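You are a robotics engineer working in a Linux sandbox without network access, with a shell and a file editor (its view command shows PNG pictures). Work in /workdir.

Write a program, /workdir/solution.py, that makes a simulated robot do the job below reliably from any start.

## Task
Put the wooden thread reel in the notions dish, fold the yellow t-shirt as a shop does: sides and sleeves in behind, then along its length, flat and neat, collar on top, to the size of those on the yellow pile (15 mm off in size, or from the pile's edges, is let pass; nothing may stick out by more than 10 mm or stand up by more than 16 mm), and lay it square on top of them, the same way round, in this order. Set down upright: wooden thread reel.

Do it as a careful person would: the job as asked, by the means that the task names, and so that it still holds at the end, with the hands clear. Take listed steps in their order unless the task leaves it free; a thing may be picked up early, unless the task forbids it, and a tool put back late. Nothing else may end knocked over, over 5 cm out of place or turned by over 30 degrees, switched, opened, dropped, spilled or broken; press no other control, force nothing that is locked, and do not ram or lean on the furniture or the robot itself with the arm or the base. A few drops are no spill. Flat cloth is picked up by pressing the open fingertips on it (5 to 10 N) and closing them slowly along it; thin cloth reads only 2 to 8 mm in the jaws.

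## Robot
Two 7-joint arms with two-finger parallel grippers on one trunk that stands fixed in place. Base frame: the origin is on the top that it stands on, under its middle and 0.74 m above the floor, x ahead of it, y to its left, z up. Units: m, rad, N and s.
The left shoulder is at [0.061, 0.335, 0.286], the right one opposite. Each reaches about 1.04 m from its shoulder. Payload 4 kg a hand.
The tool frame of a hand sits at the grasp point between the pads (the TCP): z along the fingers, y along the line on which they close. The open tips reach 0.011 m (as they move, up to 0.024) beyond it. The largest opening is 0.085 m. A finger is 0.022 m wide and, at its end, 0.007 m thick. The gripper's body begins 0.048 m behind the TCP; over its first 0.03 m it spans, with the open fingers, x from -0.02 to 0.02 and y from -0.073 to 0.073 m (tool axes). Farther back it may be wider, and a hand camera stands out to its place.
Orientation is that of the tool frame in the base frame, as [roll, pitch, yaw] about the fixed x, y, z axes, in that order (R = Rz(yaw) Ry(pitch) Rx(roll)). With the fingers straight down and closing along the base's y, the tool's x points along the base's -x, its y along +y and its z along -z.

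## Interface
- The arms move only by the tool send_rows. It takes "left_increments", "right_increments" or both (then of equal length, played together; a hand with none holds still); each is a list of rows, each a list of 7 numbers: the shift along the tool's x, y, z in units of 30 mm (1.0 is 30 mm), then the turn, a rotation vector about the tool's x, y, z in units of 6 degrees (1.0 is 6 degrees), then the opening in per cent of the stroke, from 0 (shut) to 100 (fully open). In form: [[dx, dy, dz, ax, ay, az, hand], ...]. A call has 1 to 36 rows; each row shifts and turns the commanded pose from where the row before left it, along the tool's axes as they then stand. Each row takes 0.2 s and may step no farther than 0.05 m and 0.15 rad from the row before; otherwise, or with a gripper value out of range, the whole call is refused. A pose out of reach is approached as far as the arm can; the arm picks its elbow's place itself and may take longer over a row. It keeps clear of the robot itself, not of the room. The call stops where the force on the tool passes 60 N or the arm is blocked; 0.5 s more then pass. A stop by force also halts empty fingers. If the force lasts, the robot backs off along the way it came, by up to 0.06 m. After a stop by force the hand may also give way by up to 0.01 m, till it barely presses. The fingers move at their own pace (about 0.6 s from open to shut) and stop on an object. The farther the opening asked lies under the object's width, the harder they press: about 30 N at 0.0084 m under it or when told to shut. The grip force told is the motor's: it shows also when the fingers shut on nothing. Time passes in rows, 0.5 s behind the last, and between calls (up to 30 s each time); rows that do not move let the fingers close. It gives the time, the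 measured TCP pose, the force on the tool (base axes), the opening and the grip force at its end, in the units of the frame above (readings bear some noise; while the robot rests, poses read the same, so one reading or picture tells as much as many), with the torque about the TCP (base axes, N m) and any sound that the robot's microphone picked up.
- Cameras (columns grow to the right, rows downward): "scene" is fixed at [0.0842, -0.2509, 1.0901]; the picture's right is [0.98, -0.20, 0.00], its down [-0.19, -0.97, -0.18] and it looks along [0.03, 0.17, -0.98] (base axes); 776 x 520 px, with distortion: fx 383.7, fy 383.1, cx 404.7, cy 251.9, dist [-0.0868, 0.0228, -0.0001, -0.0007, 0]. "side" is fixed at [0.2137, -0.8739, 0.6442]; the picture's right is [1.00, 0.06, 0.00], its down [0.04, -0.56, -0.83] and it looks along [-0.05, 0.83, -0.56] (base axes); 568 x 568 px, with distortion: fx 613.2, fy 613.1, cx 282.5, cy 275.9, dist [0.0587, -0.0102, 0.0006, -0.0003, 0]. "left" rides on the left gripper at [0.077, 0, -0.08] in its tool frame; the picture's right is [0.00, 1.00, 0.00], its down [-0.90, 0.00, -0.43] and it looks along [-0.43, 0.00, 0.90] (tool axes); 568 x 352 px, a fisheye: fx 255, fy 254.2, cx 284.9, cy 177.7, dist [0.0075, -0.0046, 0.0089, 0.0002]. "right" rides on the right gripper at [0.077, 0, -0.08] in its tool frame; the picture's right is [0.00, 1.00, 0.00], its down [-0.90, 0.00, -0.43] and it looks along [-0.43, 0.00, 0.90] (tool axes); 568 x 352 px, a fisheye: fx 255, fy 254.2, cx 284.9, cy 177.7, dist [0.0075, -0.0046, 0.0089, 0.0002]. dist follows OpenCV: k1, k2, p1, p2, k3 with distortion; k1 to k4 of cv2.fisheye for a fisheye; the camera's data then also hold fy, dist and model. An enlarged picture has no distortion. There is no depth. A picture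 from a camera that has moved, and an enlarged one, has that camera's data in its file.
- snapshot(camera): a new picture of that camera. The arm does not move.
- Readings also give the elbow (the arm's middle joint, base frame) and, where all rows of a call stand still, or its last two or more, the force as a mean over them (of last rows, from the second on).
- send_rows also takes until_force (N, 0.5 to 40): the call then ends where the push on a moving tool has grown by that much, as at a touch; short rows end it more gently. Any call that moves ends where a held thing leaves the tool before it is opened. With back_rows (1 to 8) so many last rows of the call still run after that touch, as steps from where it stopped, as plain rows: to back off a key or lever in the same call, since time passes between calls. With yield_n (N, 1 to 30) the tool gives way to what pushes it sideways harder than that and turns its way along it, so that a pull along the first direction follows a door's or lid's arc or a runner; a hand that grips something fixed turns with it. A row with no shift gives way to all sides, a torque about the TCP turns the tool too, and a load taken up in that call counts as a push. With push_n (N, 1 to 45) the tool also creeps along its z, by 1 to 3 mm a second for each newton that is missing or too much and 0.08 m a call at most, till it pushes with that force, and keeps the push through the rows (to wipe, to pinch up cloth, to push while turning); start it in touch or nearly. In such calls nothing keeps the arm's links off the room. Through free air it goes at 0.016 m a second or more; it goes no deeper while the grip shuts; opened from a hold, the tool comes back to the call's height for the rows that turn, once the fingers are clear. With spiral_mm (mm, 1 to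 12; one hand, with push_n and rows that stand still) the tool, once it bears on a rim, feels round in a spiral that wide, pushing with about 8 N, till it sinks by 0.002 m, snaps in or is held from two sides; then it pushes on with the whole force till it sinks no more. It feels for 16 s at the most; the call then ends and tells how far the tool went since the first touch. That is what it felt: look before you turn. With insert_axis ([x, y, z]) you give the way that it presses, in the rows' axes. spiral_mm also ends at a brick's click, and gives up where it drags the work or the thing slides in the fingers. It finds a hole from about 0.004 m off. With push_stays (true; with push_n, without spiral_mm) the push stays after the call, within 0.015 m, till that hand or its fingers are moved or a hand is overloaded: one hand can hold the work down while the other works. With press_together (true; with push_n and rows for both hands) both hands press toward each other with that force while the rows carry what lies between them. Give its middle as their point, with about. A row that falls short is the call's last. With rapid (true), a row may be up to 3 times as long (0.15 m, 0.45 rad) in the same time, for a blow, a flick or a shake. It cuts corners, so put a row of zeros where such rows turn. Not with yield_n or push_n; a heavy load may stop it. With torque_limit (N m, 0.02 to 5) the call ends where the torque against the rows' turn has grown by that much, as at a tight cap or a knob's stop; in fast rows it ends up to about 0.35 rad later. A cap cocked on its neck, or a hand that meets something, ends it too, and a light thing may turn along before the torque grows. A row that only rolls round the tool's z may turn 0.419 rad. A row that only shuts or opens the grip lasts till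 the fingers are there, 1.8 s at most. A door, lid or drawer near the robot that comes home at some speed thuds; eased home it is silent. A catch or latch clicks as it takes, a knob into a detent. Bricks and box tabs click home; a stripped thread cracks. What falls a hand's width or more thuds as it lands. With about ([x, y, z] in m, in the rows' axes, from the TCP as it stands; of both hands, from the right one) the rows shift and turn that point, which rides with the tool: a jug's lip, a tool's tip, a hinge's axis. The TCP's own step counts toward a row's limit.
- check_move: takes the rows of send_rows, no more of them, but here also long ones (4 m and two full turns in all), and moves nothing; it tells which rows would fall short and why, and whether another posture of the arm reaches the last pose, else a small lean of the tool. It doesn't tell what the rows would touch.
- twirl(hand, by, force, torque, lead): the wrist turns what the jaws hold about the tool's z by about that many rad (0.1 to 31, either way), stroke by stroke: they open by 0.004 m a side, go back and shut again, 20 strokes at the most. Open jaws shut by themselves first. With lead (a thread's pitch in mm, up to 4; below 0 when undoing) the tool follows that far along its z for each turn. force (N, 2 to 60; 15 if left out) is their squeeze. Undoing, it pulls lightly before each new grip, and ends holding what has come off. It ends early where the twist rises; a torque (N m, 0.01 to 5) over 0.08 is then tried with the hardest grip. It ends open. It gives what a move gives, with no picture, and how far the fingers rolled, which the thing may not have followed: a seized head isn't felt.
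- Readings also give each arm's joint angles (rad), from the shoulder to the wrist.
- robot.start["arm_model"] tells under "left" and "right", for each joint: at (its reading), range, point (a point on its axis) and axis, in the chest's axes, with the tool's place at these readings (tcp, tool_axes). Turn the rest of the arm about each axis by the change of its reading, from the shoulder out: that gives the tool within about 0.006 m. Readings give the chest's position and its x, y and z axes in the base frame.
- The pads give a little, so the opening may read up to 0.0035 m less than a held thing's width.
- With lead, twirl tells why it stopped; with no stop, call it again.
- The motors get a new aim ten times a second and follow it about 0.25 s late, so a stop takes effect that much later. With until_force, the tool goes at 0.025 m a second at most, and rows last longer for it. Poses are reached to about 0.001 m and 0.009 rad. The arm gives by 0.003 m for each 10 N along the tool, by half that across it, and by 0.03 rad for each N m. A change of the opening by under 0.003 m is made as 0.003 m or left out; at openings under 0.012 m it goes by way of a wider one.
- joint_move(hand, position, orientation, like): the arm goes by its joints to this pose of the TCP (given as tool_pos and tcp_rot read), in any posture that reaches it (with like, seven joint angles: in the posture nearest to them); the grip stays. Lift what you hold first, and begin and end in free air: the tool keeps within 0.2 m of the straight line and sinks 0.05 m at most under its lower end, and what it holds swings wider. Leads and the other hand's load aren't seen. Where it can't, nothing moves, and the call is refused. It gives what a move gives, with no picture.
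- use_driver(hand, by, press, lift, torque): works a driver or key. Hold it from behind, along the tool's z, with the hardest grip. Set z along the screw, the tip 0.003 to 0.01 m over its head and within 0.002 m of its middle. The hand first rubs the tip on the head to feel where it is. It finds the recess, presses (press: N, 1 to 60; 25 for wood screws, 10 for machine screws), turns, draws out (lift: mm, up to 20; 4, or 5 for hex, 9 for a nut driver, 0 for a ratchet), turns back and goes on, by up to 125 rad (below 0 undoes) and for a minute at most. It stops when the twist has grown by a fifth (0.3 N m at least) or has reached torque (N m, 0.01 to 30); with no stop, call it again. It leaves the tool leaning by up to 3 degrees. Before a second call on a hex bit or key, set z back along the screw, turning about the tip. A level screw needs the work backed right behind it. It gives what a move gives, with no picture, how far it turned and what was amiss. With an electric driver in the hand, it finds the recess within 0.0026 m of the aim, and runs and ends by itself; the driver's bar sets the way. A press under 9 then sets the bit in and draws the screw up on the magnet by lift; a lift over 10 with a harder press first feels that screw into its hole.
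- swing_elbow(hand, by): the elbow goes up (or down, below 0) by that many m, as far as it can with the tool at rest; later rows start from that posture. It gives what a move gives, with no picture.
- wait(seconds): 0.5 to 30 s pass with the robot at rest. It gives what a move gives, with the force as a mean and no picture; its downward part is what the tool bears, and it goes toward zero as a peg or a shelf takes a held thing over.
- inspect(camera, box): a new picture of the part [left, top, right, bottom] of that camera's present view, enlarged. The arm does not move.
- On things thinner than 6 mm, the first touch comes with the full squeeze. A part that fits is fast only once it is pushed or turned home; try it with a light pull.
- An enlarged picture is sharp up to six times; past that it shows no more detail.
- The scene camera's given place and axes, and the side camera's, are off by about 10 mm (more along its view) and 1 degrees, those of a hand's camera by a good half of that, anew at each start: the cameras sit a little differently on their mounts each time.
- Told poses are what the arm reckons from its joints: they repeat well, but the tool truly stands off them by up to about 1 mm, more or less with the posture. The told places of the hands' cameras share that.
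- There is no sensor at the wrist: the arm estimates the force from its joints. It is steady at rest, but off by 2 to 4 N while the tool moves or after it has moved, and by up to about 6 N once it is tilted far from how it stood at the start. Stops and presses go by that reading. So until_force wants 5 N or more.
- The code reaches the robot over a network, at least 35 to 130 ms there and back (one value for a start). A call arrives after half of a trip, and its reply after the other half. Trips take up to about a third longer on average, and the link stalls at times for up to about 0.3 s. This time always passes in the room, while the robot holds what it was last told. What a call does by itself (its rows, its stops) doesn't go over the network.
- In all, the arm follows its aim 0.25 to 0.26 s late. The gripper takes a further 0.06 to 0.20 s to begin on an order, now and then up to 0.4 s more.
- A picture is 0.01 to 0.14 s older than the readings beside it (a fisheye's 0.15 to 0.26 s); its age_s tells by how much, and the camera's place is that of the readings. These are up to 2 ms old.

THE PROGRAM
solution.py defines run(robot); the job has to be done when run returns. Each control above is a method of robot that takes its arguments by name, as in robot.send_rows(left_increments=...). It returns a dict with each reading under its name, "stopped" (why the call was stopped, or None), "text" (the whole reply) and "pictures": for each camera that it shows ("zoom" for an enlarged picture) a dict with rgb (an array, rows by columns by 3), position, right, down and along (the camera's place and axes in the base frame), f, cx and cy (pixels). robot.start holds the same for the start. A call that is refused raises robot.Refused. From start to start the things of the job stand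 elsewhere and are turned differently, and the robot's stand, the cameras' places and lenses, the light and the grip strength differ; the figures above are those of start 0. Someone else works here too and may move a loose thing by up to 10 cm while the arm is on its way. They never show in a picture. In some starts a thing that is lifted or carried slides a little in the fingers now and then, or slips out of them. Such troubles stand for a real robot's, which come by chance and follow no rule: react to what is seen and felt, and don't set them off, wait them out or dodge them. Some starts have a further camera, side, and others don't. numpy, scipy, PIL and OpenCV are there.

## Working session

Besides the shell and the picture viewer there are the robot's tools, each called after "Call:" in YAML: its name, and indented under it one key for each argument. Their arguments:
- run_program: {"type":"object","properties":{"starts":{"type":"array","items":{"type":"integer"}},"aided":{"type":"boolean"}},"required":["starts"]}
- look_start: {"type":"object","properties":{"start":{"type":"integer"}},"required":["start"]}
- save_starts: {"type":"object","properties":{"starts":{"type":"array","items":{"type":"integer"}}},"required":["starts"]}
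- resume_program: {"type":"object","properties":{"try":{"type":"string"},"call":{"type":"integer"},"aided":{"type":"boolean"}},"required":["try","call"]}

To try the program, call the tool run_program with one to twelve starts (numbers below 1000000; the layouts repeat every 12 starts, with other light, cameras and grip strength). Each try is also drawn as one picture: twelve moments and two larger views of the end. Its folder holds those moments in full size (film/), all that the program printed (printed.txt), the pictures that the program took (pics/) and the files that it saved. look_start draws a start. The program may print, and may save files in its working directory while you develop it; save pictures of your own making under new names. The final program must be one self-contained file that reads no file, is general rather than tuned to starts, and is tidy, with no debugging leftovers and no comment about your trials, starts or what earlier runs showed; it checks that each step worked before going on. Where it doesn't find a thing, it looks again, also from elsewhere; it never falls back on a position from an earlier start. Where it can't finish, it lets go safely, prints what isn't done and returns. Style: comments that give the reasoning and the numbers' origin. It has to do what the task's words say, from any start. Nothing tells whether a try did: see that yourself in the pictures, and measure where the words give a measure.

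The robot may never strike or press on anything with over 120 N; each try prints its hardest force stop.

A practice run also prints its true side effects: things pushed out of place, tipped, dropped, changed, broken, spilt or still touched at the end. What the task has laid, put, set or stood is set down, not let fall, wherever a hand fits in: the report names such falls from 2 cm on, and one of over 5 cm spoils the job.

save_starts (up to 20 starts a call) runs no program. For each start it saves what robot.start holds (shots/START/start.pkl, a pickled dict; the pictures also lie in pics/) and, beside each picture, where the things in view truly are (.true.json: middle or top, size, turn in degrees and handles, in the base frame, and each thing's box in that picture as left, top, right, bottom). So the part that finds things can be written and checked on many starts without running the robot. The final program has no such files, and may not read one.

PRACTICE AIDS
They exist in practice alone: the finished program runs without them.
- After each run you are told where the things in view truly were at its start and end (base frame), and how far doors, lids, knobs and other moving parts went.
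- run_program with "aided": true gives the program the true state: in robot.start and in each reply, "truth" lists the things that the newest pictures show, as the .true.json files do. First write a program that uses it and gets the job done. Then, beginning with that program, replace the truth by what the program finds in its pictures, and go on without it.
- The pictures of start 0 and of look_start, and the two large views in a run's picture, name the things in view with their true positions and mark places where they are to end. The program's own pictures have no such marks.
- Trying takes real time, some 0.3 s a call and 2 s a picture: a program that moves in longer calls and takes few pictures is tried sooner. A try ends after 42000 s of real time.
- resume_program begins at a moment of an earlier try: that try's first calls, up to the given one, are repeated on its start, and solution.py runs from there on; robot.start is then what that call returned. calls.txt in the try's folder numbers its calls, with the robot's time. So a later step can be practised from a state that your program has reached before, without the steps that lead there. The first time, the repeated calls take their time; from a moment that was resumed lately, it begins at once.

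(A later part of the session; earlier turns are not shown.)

```bash
cd /workdir; ls; wc -l src/*.py; cat dev/build.sh; cat dev/e29.py
```

```text
__pycache__
dev
pics
runs
shots
solution.py
src
start0
   44 src/a_head.py
  204 src/b_motion.py
  171 src/c_vision.py
  109 src/d_shirt.py
  159 src/e_scene.py
  111 src/f_reel.py
  639 src/g_fold.py
   81 src/h_job.py
   47 src/z_log.py
 1565 total
#!/bin/bash
# build.sh experiment.py : library parts + log + experiment -> solution.py
cd /workdir; cat src/[a-y]_*.py src/z_log.py "$@" > solution.py; python3 -m py_compile solution.py && echo built
def run(robot):
    Job(robot).run()
    LOG.w('STEP END'); print(''.join(s[0] for s in LOG.steps))
```

```bash
cd /workdir; cat src/a_head.py src/b_motion.py
```

```text
import re
from itertools import combinations, product

import cv2
import numpy as np
from scipy.optimize import least_squares
from scipy.spatial.transform import Rotation

UP = np.array([0.0, 0.0, 1.0])
X_AXIS, Y_AXIS = np.eye(2)
UPRIGHT = (0.0, 0.0)


class GiveUp(Exception):
    """The job cannot be finished; the text says what is missing."""


class Mishap(Exception):
    """A step went wrong in a way that a new look and another attempt can mend."""


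def unit(v):
    v = np.asarray(v, float)
    return v / max(np.linalg.norm(v), 1e-12)


def ray(angle):
    return np.array([np.cos(angle), np.sin(angle)])


def bearing(v):
    return float(np.arctan2(v[1], v[0]))


def left_of(v):
    return np.array([-v[1], v[0]])


def wrap(angle, period=2 * np.pi):
    return (angle + period / 2) % period - period / 2


def at(xy, z):
    return np.array([xy[0], xy[1], z], float)


# --------------------------------------------------------------------------------------------
# Moving the arms
# --------------------------------------------------------------------------------------------

ROW_TIME, ROW_SHIFT, ROW_TURN, CALL_ROWS = 0.2, 0.045, 0.14, 36   # just inside send_rows' limits
STROKE = 0.085
TIPS = 0.0235       # the shut fingertips stand this far beyond the TCP; aims are for that point


def tip_reach(gap):
    """How far the fingertips stand beyond the TCP: they swing on 57 mm links, which gives the
    stated 11 mm when open and 24 mm when shut."""
    swing = gap / 2 / 0.0572 - 0.09
    return 0.011 + 0.0572 * (np.sqrt(1 - swing ** 2) - 0.758)


class Aim:
    """Where a hand is to go; what is left out stays as it is.

    heading: the side of the tool on which its camera sits (the jaws close across that way).
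    lean: how the fingertips lean out of the vertical, a level vector as long as the angle."""

    def __init__(self, pos=None, heading=None, gap=None, lean=None):
        self.pos, self.heading, self.gap, self.lean = pos, heading, gap, lean

    def after(self, old):
        return Aim(*[o if n is None else np.array(n, float) for n, o in (
            (self.pos, old.pos), (self.heading, old.heading), (self.gap, old.gap), (self.lean, old.lean))])

    def toward(self, new, f):
        return Aim(*[o + (n - o) * f for n, o in (
            (new.pos, self.pos), (new.heading, self.heading), (new.gap, self.gap), (new.lean, self.lean))])


class Hand:
    """One arm, kept with its elbow up in the upright plane through shoulder and wrist."""

    def __init__(self, name, start):
        self.name, self.side = name, 1 if name == "left" else -1
        self.shoulder = np.array([0.06, 0.335 * self.side, 0.286])
        self.upper, self.fore, self.wrist = 0.421, 0.314, 0.309 + TIPS
        self.least_q2 = 0.08 if name == "left" else -0.45     # a wall stands close behind the left elbow
        self.aim = None                 # the last Aim in full
        self.pos = self.rot = None      # the pose that the next row starts from

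    def fold(self, pos, along):
        """Joints 2, 4 and 6 and the wrist's bearing, for tool axes `along` (n x 3)."""
        w = pos - self.wrist * along - self.shoulder
        out, span = np.hypot(w[:, 0], w[:, 1]), np.linalg.norm(w, axis=1)
        a, b = self.upper, self.fore
        d = np.clip(span, a - b + 1e-3, a + b - 1e-3)
        q4 = np.pi - np.arccos((a * a + b * b - d * d) / (2 * a * b))
        q2 = np.arctan2(out, w[:, 2]) - np.arccos((a * a + d * d - b * b) / (2 * a * d))
        az = np.arctan2(w[:, 1], w[:, 0])
        s = np.sin(q2 + q4)
        forearm = np.stack([s * np.cos(az), s * np.sin(az), np.cos(q2 + q4)], 1)
        q6 = np.arccos(np.clip((forearm * along).sum(1), -1, 1))
        return q2, q4, q6, az, span

    def strain(self, pos, leans):
        """How far (m) each lean leaves the arm outside its range: the elbow (2.53 rad at most) needs
        the wrist 0.26 m off, the arm ends at 0.735 m, and the wrist bends by 2.04 rad at most."""
        angle = np.linalg.norm(leans, axis=1)
        along = np.column_stack([leans * np.sinc(angle / np.pi)[:, None], -np.cos(angle)])
        q2, _, q6, _, span = self.fold(pos, along)
        return np.maximum.reduce([0.26 - span, span - 0.715, (q6 - 1.92) * 0.3, (self.least_q2 - q2) * 0.3, 0 * span])

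    def rotation(self, aim):
        """The tool's axes for an aim, leaning toward or from the shoulder no more than it has to."""
        extra = np.radians(np.arange(-50.0, 80.0, 0.25))
        leans = aim.lean + extra[:, None] * unit((aim.pos - self.shoulder)[:2])
        lx, ly = leans[np.argmin(self.strain(aim.pos, leans) * 1e3 + np.abs(extra))]
        c, s = ray(aim.heading)
        return Rotation.from_rotvec([ly, -lx, 0]).as_matrix() @ np.array([[c, s, 0], [s, -c, 0], [0, 0, -1]])

    def level_grip(self, pos, heading):
        """An aim whose jaws close level, so that both fingertips bear: it may lean only along its
        heading, which therefore swerves where the reach asks for it."""
        angles = np.radians(np.arange(-40.0, 40.5, 1.0))
        best = None
        for swerve in np.radians(np.arange(-90, 90, 5)):
            leans = angles[:, None] * ray(heading + swerve)
            # The camera stands out by 0.1 m, and has to keep off the other arm's foot.
            room = np.linalg.norm(pos[:2] + 0.085 * ray(heading + swerve) - self.shoulder[:2] * (1, -1))
            cost = (self.strain(pos, leans) + max(0.115 - room, 0)) * 1e3 + np.abs(angles) + 2 * abs(swerve)
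            if best is None or cost.min() < best[0]:
                best = cost.min(), Aim(pos, heading + swerve, None, leans[cost.argmin()])
        return best[1]

    def posture(self, aim):
        rot = self.rotation(aim)
        q2, q4, q6, az, _ = (float(v[0]) for v in self.fold(aim.pos, rot[None, :, 2]))
        return [-self.side * az, q2, 0.0, q4, 0.0, q6, -self.side * float(wrap(aim.heading - az))]

    def heading_for(self, pos, closing):
        """Of the two headings that close the jaws along this bearing, the one farther from the
        last joint's stop (which lies where the camera faces the arm's own base)."""
        az = bearing(pos[:2] - self.shoulder[:2])
        return az + wrap(closing + np.pi / 2 - az, np.pi)


class Arms:
    def __init__(self, robot):
        self.robot, self.reply = robot, robot.start
        self.left, self.right = Hand("left", robot.start), Hand("right", robot.start)
        for hand in (self.left, self.right):
            hand.pos, hand.rot = self.measured(hand)
            hand.aim = Aim(hand.pos, bearing(hand.rot[:, 0]), self.gap(hand), np.zeros(2))

    def measured(self, hand):
        """Where the fingertips are, and the tool's axes."""
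        rot = Rotation.from_euler("xyz", self.reply[hand.name + "_tcp_rot"]).as_matrix()
        return np.array(self.reply[hand.name + "_tool_pos"], float) + TIPS * rot[:, 2], rot

    def gap(self, hand):
        return float(np.clip(self.reply[hand.name + "_finger_gap"], 0, STROKE))

    def force(self, hand):
        return np.array(self.reply[hand.name + "_force"], float)

    def jump(self, hand, aim):
        """Go to an aim by the joints, into the standard posture. True if the arm went."""
        aim = aim.after(hand.aim)
        rot = hand.rotation(aim)
        try:
            self.reply = self.robot.joint_move(
                hand=hand.name, position=[float(v) for v in aim.pos - TIPS * rot[:, 2]], like=hand.posture(aim),
                orientation=[float(v) for v in Rotation.from_matrix(rot).as_euler("xyz")])
        except self.robot.Refused:
            LOG.w('REFUSED jump')  #DEV
            return False
        hand.pos, hand.rot = self.measured(hand)
        hand.aim = Aim(hand.pos, aim.heading, None, aim.lean).after(hand.aim)
        LOG.reply(self, 'jump', [hand])  #DEV
        return True

    def settle(self, hand):
        """The elbow wanders in the course of many rows; bring it back before it gets in the way."""
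        if np.abs(np.subtract(self.reply[hand.name + "_joint angles"], hand.posture(hand.aim))).max() > 0.35:
            self.jump(hand, Aim())

    def in_reach(self, call):
        """Rows that the arms cannot follow may throw them into another posture, so ask first."""
        text = self.robot.check_move(**call)["text"]
        if 'short' in text: LOG.w('CHECK', text[:400])  #DEV
        return all(float(m) < 0.012 and float(rad) < 0.15 for m, rad in re.findall(r"short by ([\d.]+) m and ([\d.]+) rad", text))

    def go(self, *legs, checked=False, **options):
        """Play legs one after another. A leg is a dict of hands and their aims, with "speed"
        (m/s) or "time" (s) if it is to be slower than the rows allow. True if all hands arrived."""
        hands = [h for h in (self.left, self.right) if any(h in leg for leg in legs)]
        aims = {h: h.aim for h in hands}
        poses = {h: (h.pos, h.rot) for h in hands}
        rows = {h: [] for h in hands}
        for leg in legs:
            ends = {h: leg.get(h, Aim()).after(aims[h]) for h in hands}
            longest = max(np.linalg.norm(ends[h].pos - aims[h].pos) for h in hands)
            step = min(ROW_SHIFT, leg.get("speed", 1.0) * ROW_TIME)
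            count = max(1, int(np.ceil(longest / step - 1e-6)), round(leg.get("time", 0) / ROW_TIME))
            for i in range(1, count + 1):
                mids = {h: aims[h].toward(ends[h], i / count) for h in hands}
                turns = {h: Rotation.from_matrix(poses[h][1].T @ h.rotation(mids[h])).as_rotvec() for h in hands}
                shifts = {h: mids[h].pos - poses[h][0] for h in hands}
                parts = int(np.ceil(max(max(np.linalg.norm(turns[h]) / ROW_TURN,
                                            np.linalg.norm(shifts[h]) / (ROW_SHIFT + 0.001), 1) for h in hands)))
                for h in hands:
                    pos, rot = poses[h]
                    for _ in range(parts):
                        turned = rot @ Rotation.from_rotvec(turns[h] / parts).as_matrix()
                        shift = shifts[h] / parts - TIPS * (turned[:, 2] - rot[:, 2])
                        rows[h].append([float(v) for v in (*(rot.T @ shift / 0.03),
                                                           *(turns[h] / parts / np.radians(6)),
                                                           np.clip(mids[h].gap / STROKE * 100, 0, 100))])
                        rot = turned
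                    poses[h] = mids[h].pos, rot
            aims = ends
        total = len(rows[hands[0]])
        calls = [{h.name + "_increments": rows[h][i:i + CALL_ROWS] for h in hands} for i in range(0, total, CALL_ROWS)]
        if checked and not self.in_reach(calls[0]):
            return False
        for call in calls:
            self.reply = self.robot.send_rows(**call, **options)
            if self.reply["stopped"]:
                break
        arrived = not self.reply["stopped"]
        for h in hands:
            h.aim, (h.pos, h.rot) = aims[h], poses[h]
            pos, rot = self.measured(h)
            # Pressed on something, the tool stands off its order by 0.3 mm for each newton.
            push = self.force(h) @ rot[:, 2]
            order = pos - rot[:, 2] * push * 0.0003 if push < -4 else pos
            off = np.linalg.norm(order - h.pos)
            arrived &= off < 0.012
            if off > 0.002 or Rotation.from_matrix(rot.T @ h.rot).magnitude() > 0.02 or "until_force" in options:
                h.pos, h.rot = order, rot
                h.aim = Aim(order).after(h.aim)
        LOG.reply(self, f'go {total} rows {options} arrived={arrived}', hands)  #DEV
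        return arrived

    def must(self, *legs, **options):
        if not self.go(*legs, **options):
            raise Mishap(self.reply["stopped"] or "a hand does not get to its place")
```

```bash
cd /workdir; cat src/c_vision.py src/d_shirt.py
```

```text
# --------------------------------------------------------------------------------------------
# Seeing
# --------------------------------------------------------------------------------------------

class Picture:
    """A camera's picture with its geometry. `seat` is how the camera truly sits on its mount:
    a shift and a turn along its own axes."""

    def __init__(self, data, seat=(0, 0, 0, 0, 0, 0)):
        self.data, self.rgb = data, np.ascontiguousarray(data["rgb"])
        told = np.array([data["right"], data["down"], data["along"]], float)
        self.place = data["position"] + np.array(seat[:3]) @ told
        self.axes = Rotation.from_rotvec(seat[3:]).as_matrix().T @ told
        self.focal = np.array([data["f"], data.get("fy", data["f"])], float)
        self.centre = np.array([data["cx"], data["cy"]], float)
        self.dist, self.fisheye = data.get("dist"), data.get("model") == "fisheye"

    def project(self, points):
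        c = (np.asarray(points, float) - self.place) @ self.axes.T
        xy = c[..., :2] / np.maximum(c[..., 2:], 1e-4)
        if self.dist is not None:
            k, r2 = self.dist, (xy ** 2).sum(-1, keepdims=True)
            if self.fisheye:
                r = np.sqrt(r2) + 1e-12
                t = np.arctan(r)
                t2 = t * t
                xy = xy * t * (1 + t2 * (k[0] + t2 * (k[1] + t2 * (k[2] + t2 * k[3])))) / r
            else:
                r2 = np.minimum(r2, 3.0)
                tangential = np.array([k[3], k[2]])
                xy = xy * (1 + r2 * (k[0] + r2 * (k[1] + r2 * k[4])) + 2 * (xy @ tangential)[..., None]) + r2 * tangential
        return xy * self.focal + self.centre

    def rays(self, pixels):
        xy = (np.asarray(pixels, float).reshape(-1, 1, 2) - self.centre) / self.focal
        if self.dist is not None:
            undo = cv2.fisheye.undistortPoints if self.fisheye else cv2.undistortPoints
            xy = undo(xy, np.eye(3), np.array(self.dist, float))
        d = np.column_stack([xy.reshape(-1, 2), np.ones(len(xy))]) @ self.axes
        return d / np.linalg.norm(d, axis=1, keepdims=True)

    def on_level(self, pixels, z):
        d = self.rays(pixels)
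        return (self.place + d * ((z - self.place[2]) / d[:, 2:]))[:, :2]


class Plan:
    """A picture laid out on a level plane: rows run along x, columns along y."""

    def __init__(self, picture, low, high, z, res):
        self.low, self.res, self.z, self.picture = np.array(low, float), res, z, picture
        self.x, self.y = np.meshgrid(np.arange(low[0], high[0], res), np.arange(low[1], high[1], res), indexing="ij")
        self.map = picture.project(np.stack([self.x, self.y, np.full_like(self.x, z)], -1)).astype(np.float32)
        self.rgb = self.warp(picture.rgb)

    def warp(self, image):
        return cv2.remap(image, self.map[..., 0], self.map[..., 1], cv2.INTER_LINEAR)

    def points(self, mask):
        return np.column_stack([self.x[mask], self.y[mask]])

    def pixel(self, xy):
        """Column and row of base points."""
        return ((np.asarray(xy)[..., :2] - self.low) / self.res)[..., ::-1]

    def sample(self, layer, xy):
        return cv2.remap(layer.astype(np.float32), self.pixel(xy).astype(np.float32)[None], None, cv2.INTER_LINEAR)[0]


def yellowness(rgb):
    """log(green / blue): it hardly changes with shade. Wood gives 0.3 to 0.45, the cloth twice that."""
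    smooth = cv2.GaussianBlur(rgb.astype(np.float32), (0, 0), 0.7)
    return np.log((smooth[..., 1] + 6) / (smooth[..., 2] + 6))


def cloth_level(plan):
    """The yellowness half way between the table's and the cloth's in this picture."""
    values = yellowness(plan.rgb)[(plan.x > 0.06) & (plan.x < 0.40) & (plan.rgb[..., 0] > 70)]
    values = values[values > 0.15]
    level = 0.58
    for _ in range(4):
        wood, cloth = values[values < level], values[values >= level]
        if min(len(wood), len(cloth)) < 200:
            break
        level = (np.median(wood) + np.median(cloth)) / 2
    return level


def filled(mask):
    outlines, _ = cv2.findContours(mask.astype(np.uint8), cv2.RETR_EXTERNAL, cv2.CHAIN_APPROX_NONE)
    return cv2.drawContours(np.zeros(mask.shape, np.uint8), outlines, -1, 1, -1) > 0


def largest(mask):
    count, labels, stats, _ = cv2.connectedComponentsWithStats(mask.astype(np.uint8))
    return labels == 1 + np.argmax(stats[1:, 4]) if count > 1 else np.zeros(mask.shape, bool)


def blobs(mask, least, most):
    count, labels, stats, _ = cv2.connectedComponentsWithStats(mask.astype(np.uint8))
    return [labels == i for i in range(1, count) if least < stats[i, 4] < most]


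def disc(radius):
    return cv2.getStructuringElement(cv2.MORPH_ELLIPSE, (2 * radius + 1, 2 * radius + 1))


def blurred(image, sigma):
    return cv2.GaussianBlur(image.astype(np.float32), (0, 0), sigma)


def relief(pictures, low, high, levels, res):
    """The heights of what lies in several pictures: for each place, the level at which their
    grain agrees best. Also where it agrees well enough to be believed."""
    costs = []
    for z in levels:
        grains = []
        for picture in pictures:
            light = np.log(Plan(picture, low, high, z, res).rgb[..., :2].mean(2) + 5)
            grain = blurred(light, 0.8) - blurred(light, 3)
            grains.append(grain / np.sqrt(blurred(grain ** 2, 3) + 0.004 ** 2))
        costs.append(blurred(np.var(grains, 0), 4))
    best = np.clip(np.argmin(costs, 0), 1, len(levels) - 2)
    below, least, above = (np.take_along_axis(np.array(costs), (best + d)[None], 0)[0] for d in (-1, 0, 1))
    between = np.clip((below - above) / (2 * (below + above - 2 * least) + 1e-9), -1, 1)
    heights = (levels[best] + between * (levels[1] - levels[0])).astype(np.float32)
    sure = least < 0.45 * np.median(costs, 0)
    # A false height stands alone, or at a step; cloth rises smoothly.
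    smooth = cv2.morphologyEx(heights, cv2.MORPH_GRADIENT, disc(2)) < 0.007
    return heights, cv2.morphologyEx((sure & smooth).astype(np.uint8), cv2.MORPH_OPEN, disc(4)) > 0


def find_seat(shots):
    """How a hand's camera sits on its mount: the seat under which the table's grain, seen with the
    hand turned different ways, falls into one place. Solved from coarse grain to fine."""
    low, high, res = (0.0, -0.35), (0.40, 0.41), 0.002
    spread = np.array([0.005] * 3 + [0.009] * 3)        # the stated error of a hand's camera
    plans = [Plan(Picture(shot), low, high, 0.0, res) for shot in shots]
    grid = np.stack([plans[0].x, plans[0].y, 0 * plans[0].x], -1)[::2, ::2].reshape(-1, 3)
    woods, drifts = [], []
    for plan in plans:
        tint = plan.warp(yellowness(plan.picture.rgb))
        wood = (tint > 0.2) & (tint < cloth_level(plan)) & (plan.rgb[..., 0] > 60)
        woods.append(cv2.erode(wood.astype(np.uint8), disc(4)).astype(np.float32))
        moved = [plan.picture.on_level(Picture(plan.picture.data, step).project(grid), 0.0) for step in np.diag(spread) * 0.1]
        drifts.append(np.stack([plan.pixel(m) - plan.pixel(grid) for m in moved], -1) * 10)
    seat = np.zeros(6)
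    for sigma in (3.5, 2.0, 1.0):
        layers = []
        for plan, wood in zip(plans, woods):
            light = np.log(plan.rgb.mean(2) + 5) * wood
            fine, coarse = (blurred(light, s) / (blurred(wood, s) + 1e-4) for s in (sigma, 3 * sigma))
            grain = (fine - coarse) * wood
            grain /= np.sqrt(blurred(grain ** 2, 6 * sigma) / (blurred(wood, 6 * sigma) + 1e-4) + 0.003 ** 2)
            layers.append(np.dstack([grain, *np.gradient(grain)[::-1], cv2.erode(wood, disc(2))]))
        for _ in range(12):
            seen = []
            for layer, drift in zip(layers, drifts):
                where = (plans[0].pixel(grid) + drift @ seat).astype(np.float32)
                sample = cv2.remap(layer, where[None], None, cv2.INTER_LINEAR)[0]
                seen.append((sample[:, 0], (sample[:, 1:3, None] * drift).sum(1), sample[:, 3] > 0.99))
            normal, pull = 30 * np.eye(6), 30 * seat
            for (a, slope_a, valid_a), (b, slope_b, valid_b) in combinations(seen, 2):
                valid = valid_a & valid_b
                miss, slope = (a - b)[valid], (slope_a - slope_b)[valid]
                weighted = slope.T / (1 + (miss / 0.7) ** 2)
                normal, pull = normal + weighted @ slope, pull + weighted @ miss
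            seat = seat - 1.5 * np.linalg.solve(normal, pull)      # noise in the slopes shortens the steps
    return seat * spread


# --------------------------------------------------------------------------------------------
# The shirt's shape
# --------------------------------------------------------------------------------------------

# Half the outline of the shirt when it lies open (m): across from its middle, and up from the
# top of the collar. Neck, collar's end, shoulder, the sleeve's two corners, armpit, hem.
HALF_SHIRT = np.array([(0.0, -0.018), (0.03, -0.014), (0.052, 0.0), (0.127, -0.042), (0.228, -0.105),
                       (0.187, -0.175), (0.140, -0.160), (0.137, -0.390)])
SHIRT = np.vstack([HALF_SHIRT, HALF_SHIRT[:0:-1] * [-1, 1]])
SHIRT_MIDDLE = np.array([0.0, -0.19])


def outside_by(polygon, points):
    """The distance of points from a polygon's outline, below zero inside."""
    a, edge = polygon, np.roll(polygon, -1, 0) - polygon
    d = points[:, None] - a
    f = np.clip((d * edge).sum(-1) / (edge ** 2).sum(-1), 0, 1)
    distance = np.linalg.norm(d - f[..., None] * edge, axis=-1).min(1)
    spans = (d[..., 1] >= 0) != (d[..., 1] >= edge[:, 1])
    crossed = spans & ((d[..., 0] * edge[:, 1] - d[..., 1] * edge[:, 0]) * edge[:, 1] < 0)
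    return np.where(crossed.sum(1) % 2 == 1, -distance, distance)


class Lie:
    """How the shirt lies, if it is open but for one straight fold: the place of the collar's top,
    the bearing from hem to collar, and the fold's line (its inward normal and offset)."""

    def __init__(self, values):
        self.values = np.array(values, float)
        self.origin, self.up = self.values[:2], ray(self.values[2])
        self.across = -left_of(self.up)
        self.normal, self.offset = ray(self.values[3]), self.values[4]
        self.match = 0.0

    def spread(self, own):
        """Where points of the shirt would lie without the fold."""
        return self.origin + np.asarray(own, float) @ np.array([self.across, self.up])

    def own(self, points):
        return (points - self.origin) @ np.array([self.across, self.up]).T

    def depth(self, points):
        return points @ self.normal - self.offset

    def mirrored(self, points):
        return points - 2 * self.depth(points)[..., None] * self.normal

    def place(self, own):
        points = self.spread(own)
        return np.where(self.depth(points)[..., None] < 0, self.mirrored(points), points)

    def pointer(self, own, way):
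        """Where a point of the shirt lies, and where a way from it points."""
        point, ahead = self.place([own, np.add(own, np.multiply(way, 0.002))])
        return point, unit(ahead - point)

    def layers(self, points):
        """How far points lie outside the open part and outside the part folded over."""
        return outside_by(SHIRT, self.own(points)), outside_by(SHIRT, self.own(self.mirrored(points)))

    def outside(self, points):
        return np.maximum(np.minimum(*self.layers(points)), -self.depth(points))


def rough_lies(points, normal, offset):
    """The best pose on a 6 mm raster for a given fold line, by trying every turn and shift."""
    res, wide, deep = 0.006, 160, 84
    along = -left_of(normal)
    start = points.mean(0) @ along - wide / 2 * res
    cells = np.floor(np.column_stack([points @ along - start, points @ normal - offset]) / res).astype(int)
    seen = np.zeros((deep, wide), np.float32)
    seen[np.clip(cells[:, 1], 0, deep - 1), np.clip(cells[:, 0], 0, wide - 1)] = 1
    spectrum, area, best = np.fft.rfft(seen), seen.sum(), []
    for turn in np.radians(np.arange(0, 360, 6)):
        up = ray(turn)
        corners = (SHIRT - SHIRT_MIDDLE) @ np.array([-left_of(up), up]) / res + [wide / 2 - 0.5, deep + 41.5]
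        shape = cv2.fillPoly(np.zeros((2 * deep + 42, wide), np.uint8), [np.round(corners * 16).astype(np.int32)], 1, shift=4)
        shape = cv2.erode(shape, np.ones((2, 2), np.uint8)) > 0      # fillPoly draws half a cell too wide
        depths = np.arange(0, 42, 2)
        folded = np.array([shape[deep + 42 - k:2 * deep + 42 - k] | shape[42 - k:deep + 42 - k][::-1] for k in depths], np.float32)
        common = np.fft.irfft((np.conj(np.fft.rfft(folded)) * spectrum).sum(1), wide)
        match = common / (area + folded.sum((1, 2))[:, None] - common)
        k, shift = np.unravel_index(match.argmax(), match.shape)
        middle = along * (start + (shift + wide / 2) % wide * res) + normal * (offset + depths[k] * res)
        up = along * up[0] + normal * up[1]
        best.append((match.max(), [*(middle - up * SHIRT_MIDDLE[1]), bearing(up), bearing(normal), offset]))
    peaks = [b for i, b in enumerate(best) if b[0] >= max(best[i - 1][0], best[(i + 1) % len(best)][0])]
    return sorted(peaks, key=lambda b: -b[0])[:3]


def fit_lie(view):
    """The once folded shirt that covers the cloth in a view best. The shirt is laid by its fold,
    so that is the long side of the outline which faces the robot, taken with and without its sag."""
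    guesses, hull = [], cv2.convexHull(view.cloth.astype(np.float32))
    for sag in (0.008, 0.03):
        corners = cv2.approxPolyDP(hull, sag, True)[:, 0].astype(float)
        sides = np.roll(corners, -1, 0) - corners
        i = sides[:, 1].argmin()
        normal = left_of(unit(sides[i]))
        guesses += rough_lies(view.cloth, normal, np.percentile(view.cloth @ normal, 1))
    lies = []
    for _, guess in sorted(guesses, key=lambda g: -g[0])[:4]:
        lie = Lie(least_squares(lambda v: Lie(v).outside(view.outline), guess, loss="soft_l1", f_scale=0.003,
                                x_scale=[1, 1, 5, 5, 1], max_nfev=30).x)
        lie.match = view.overlap(lie.outside)
        lies.append(lie)
    return max(lies, key=lambda lie: lie.match)
```

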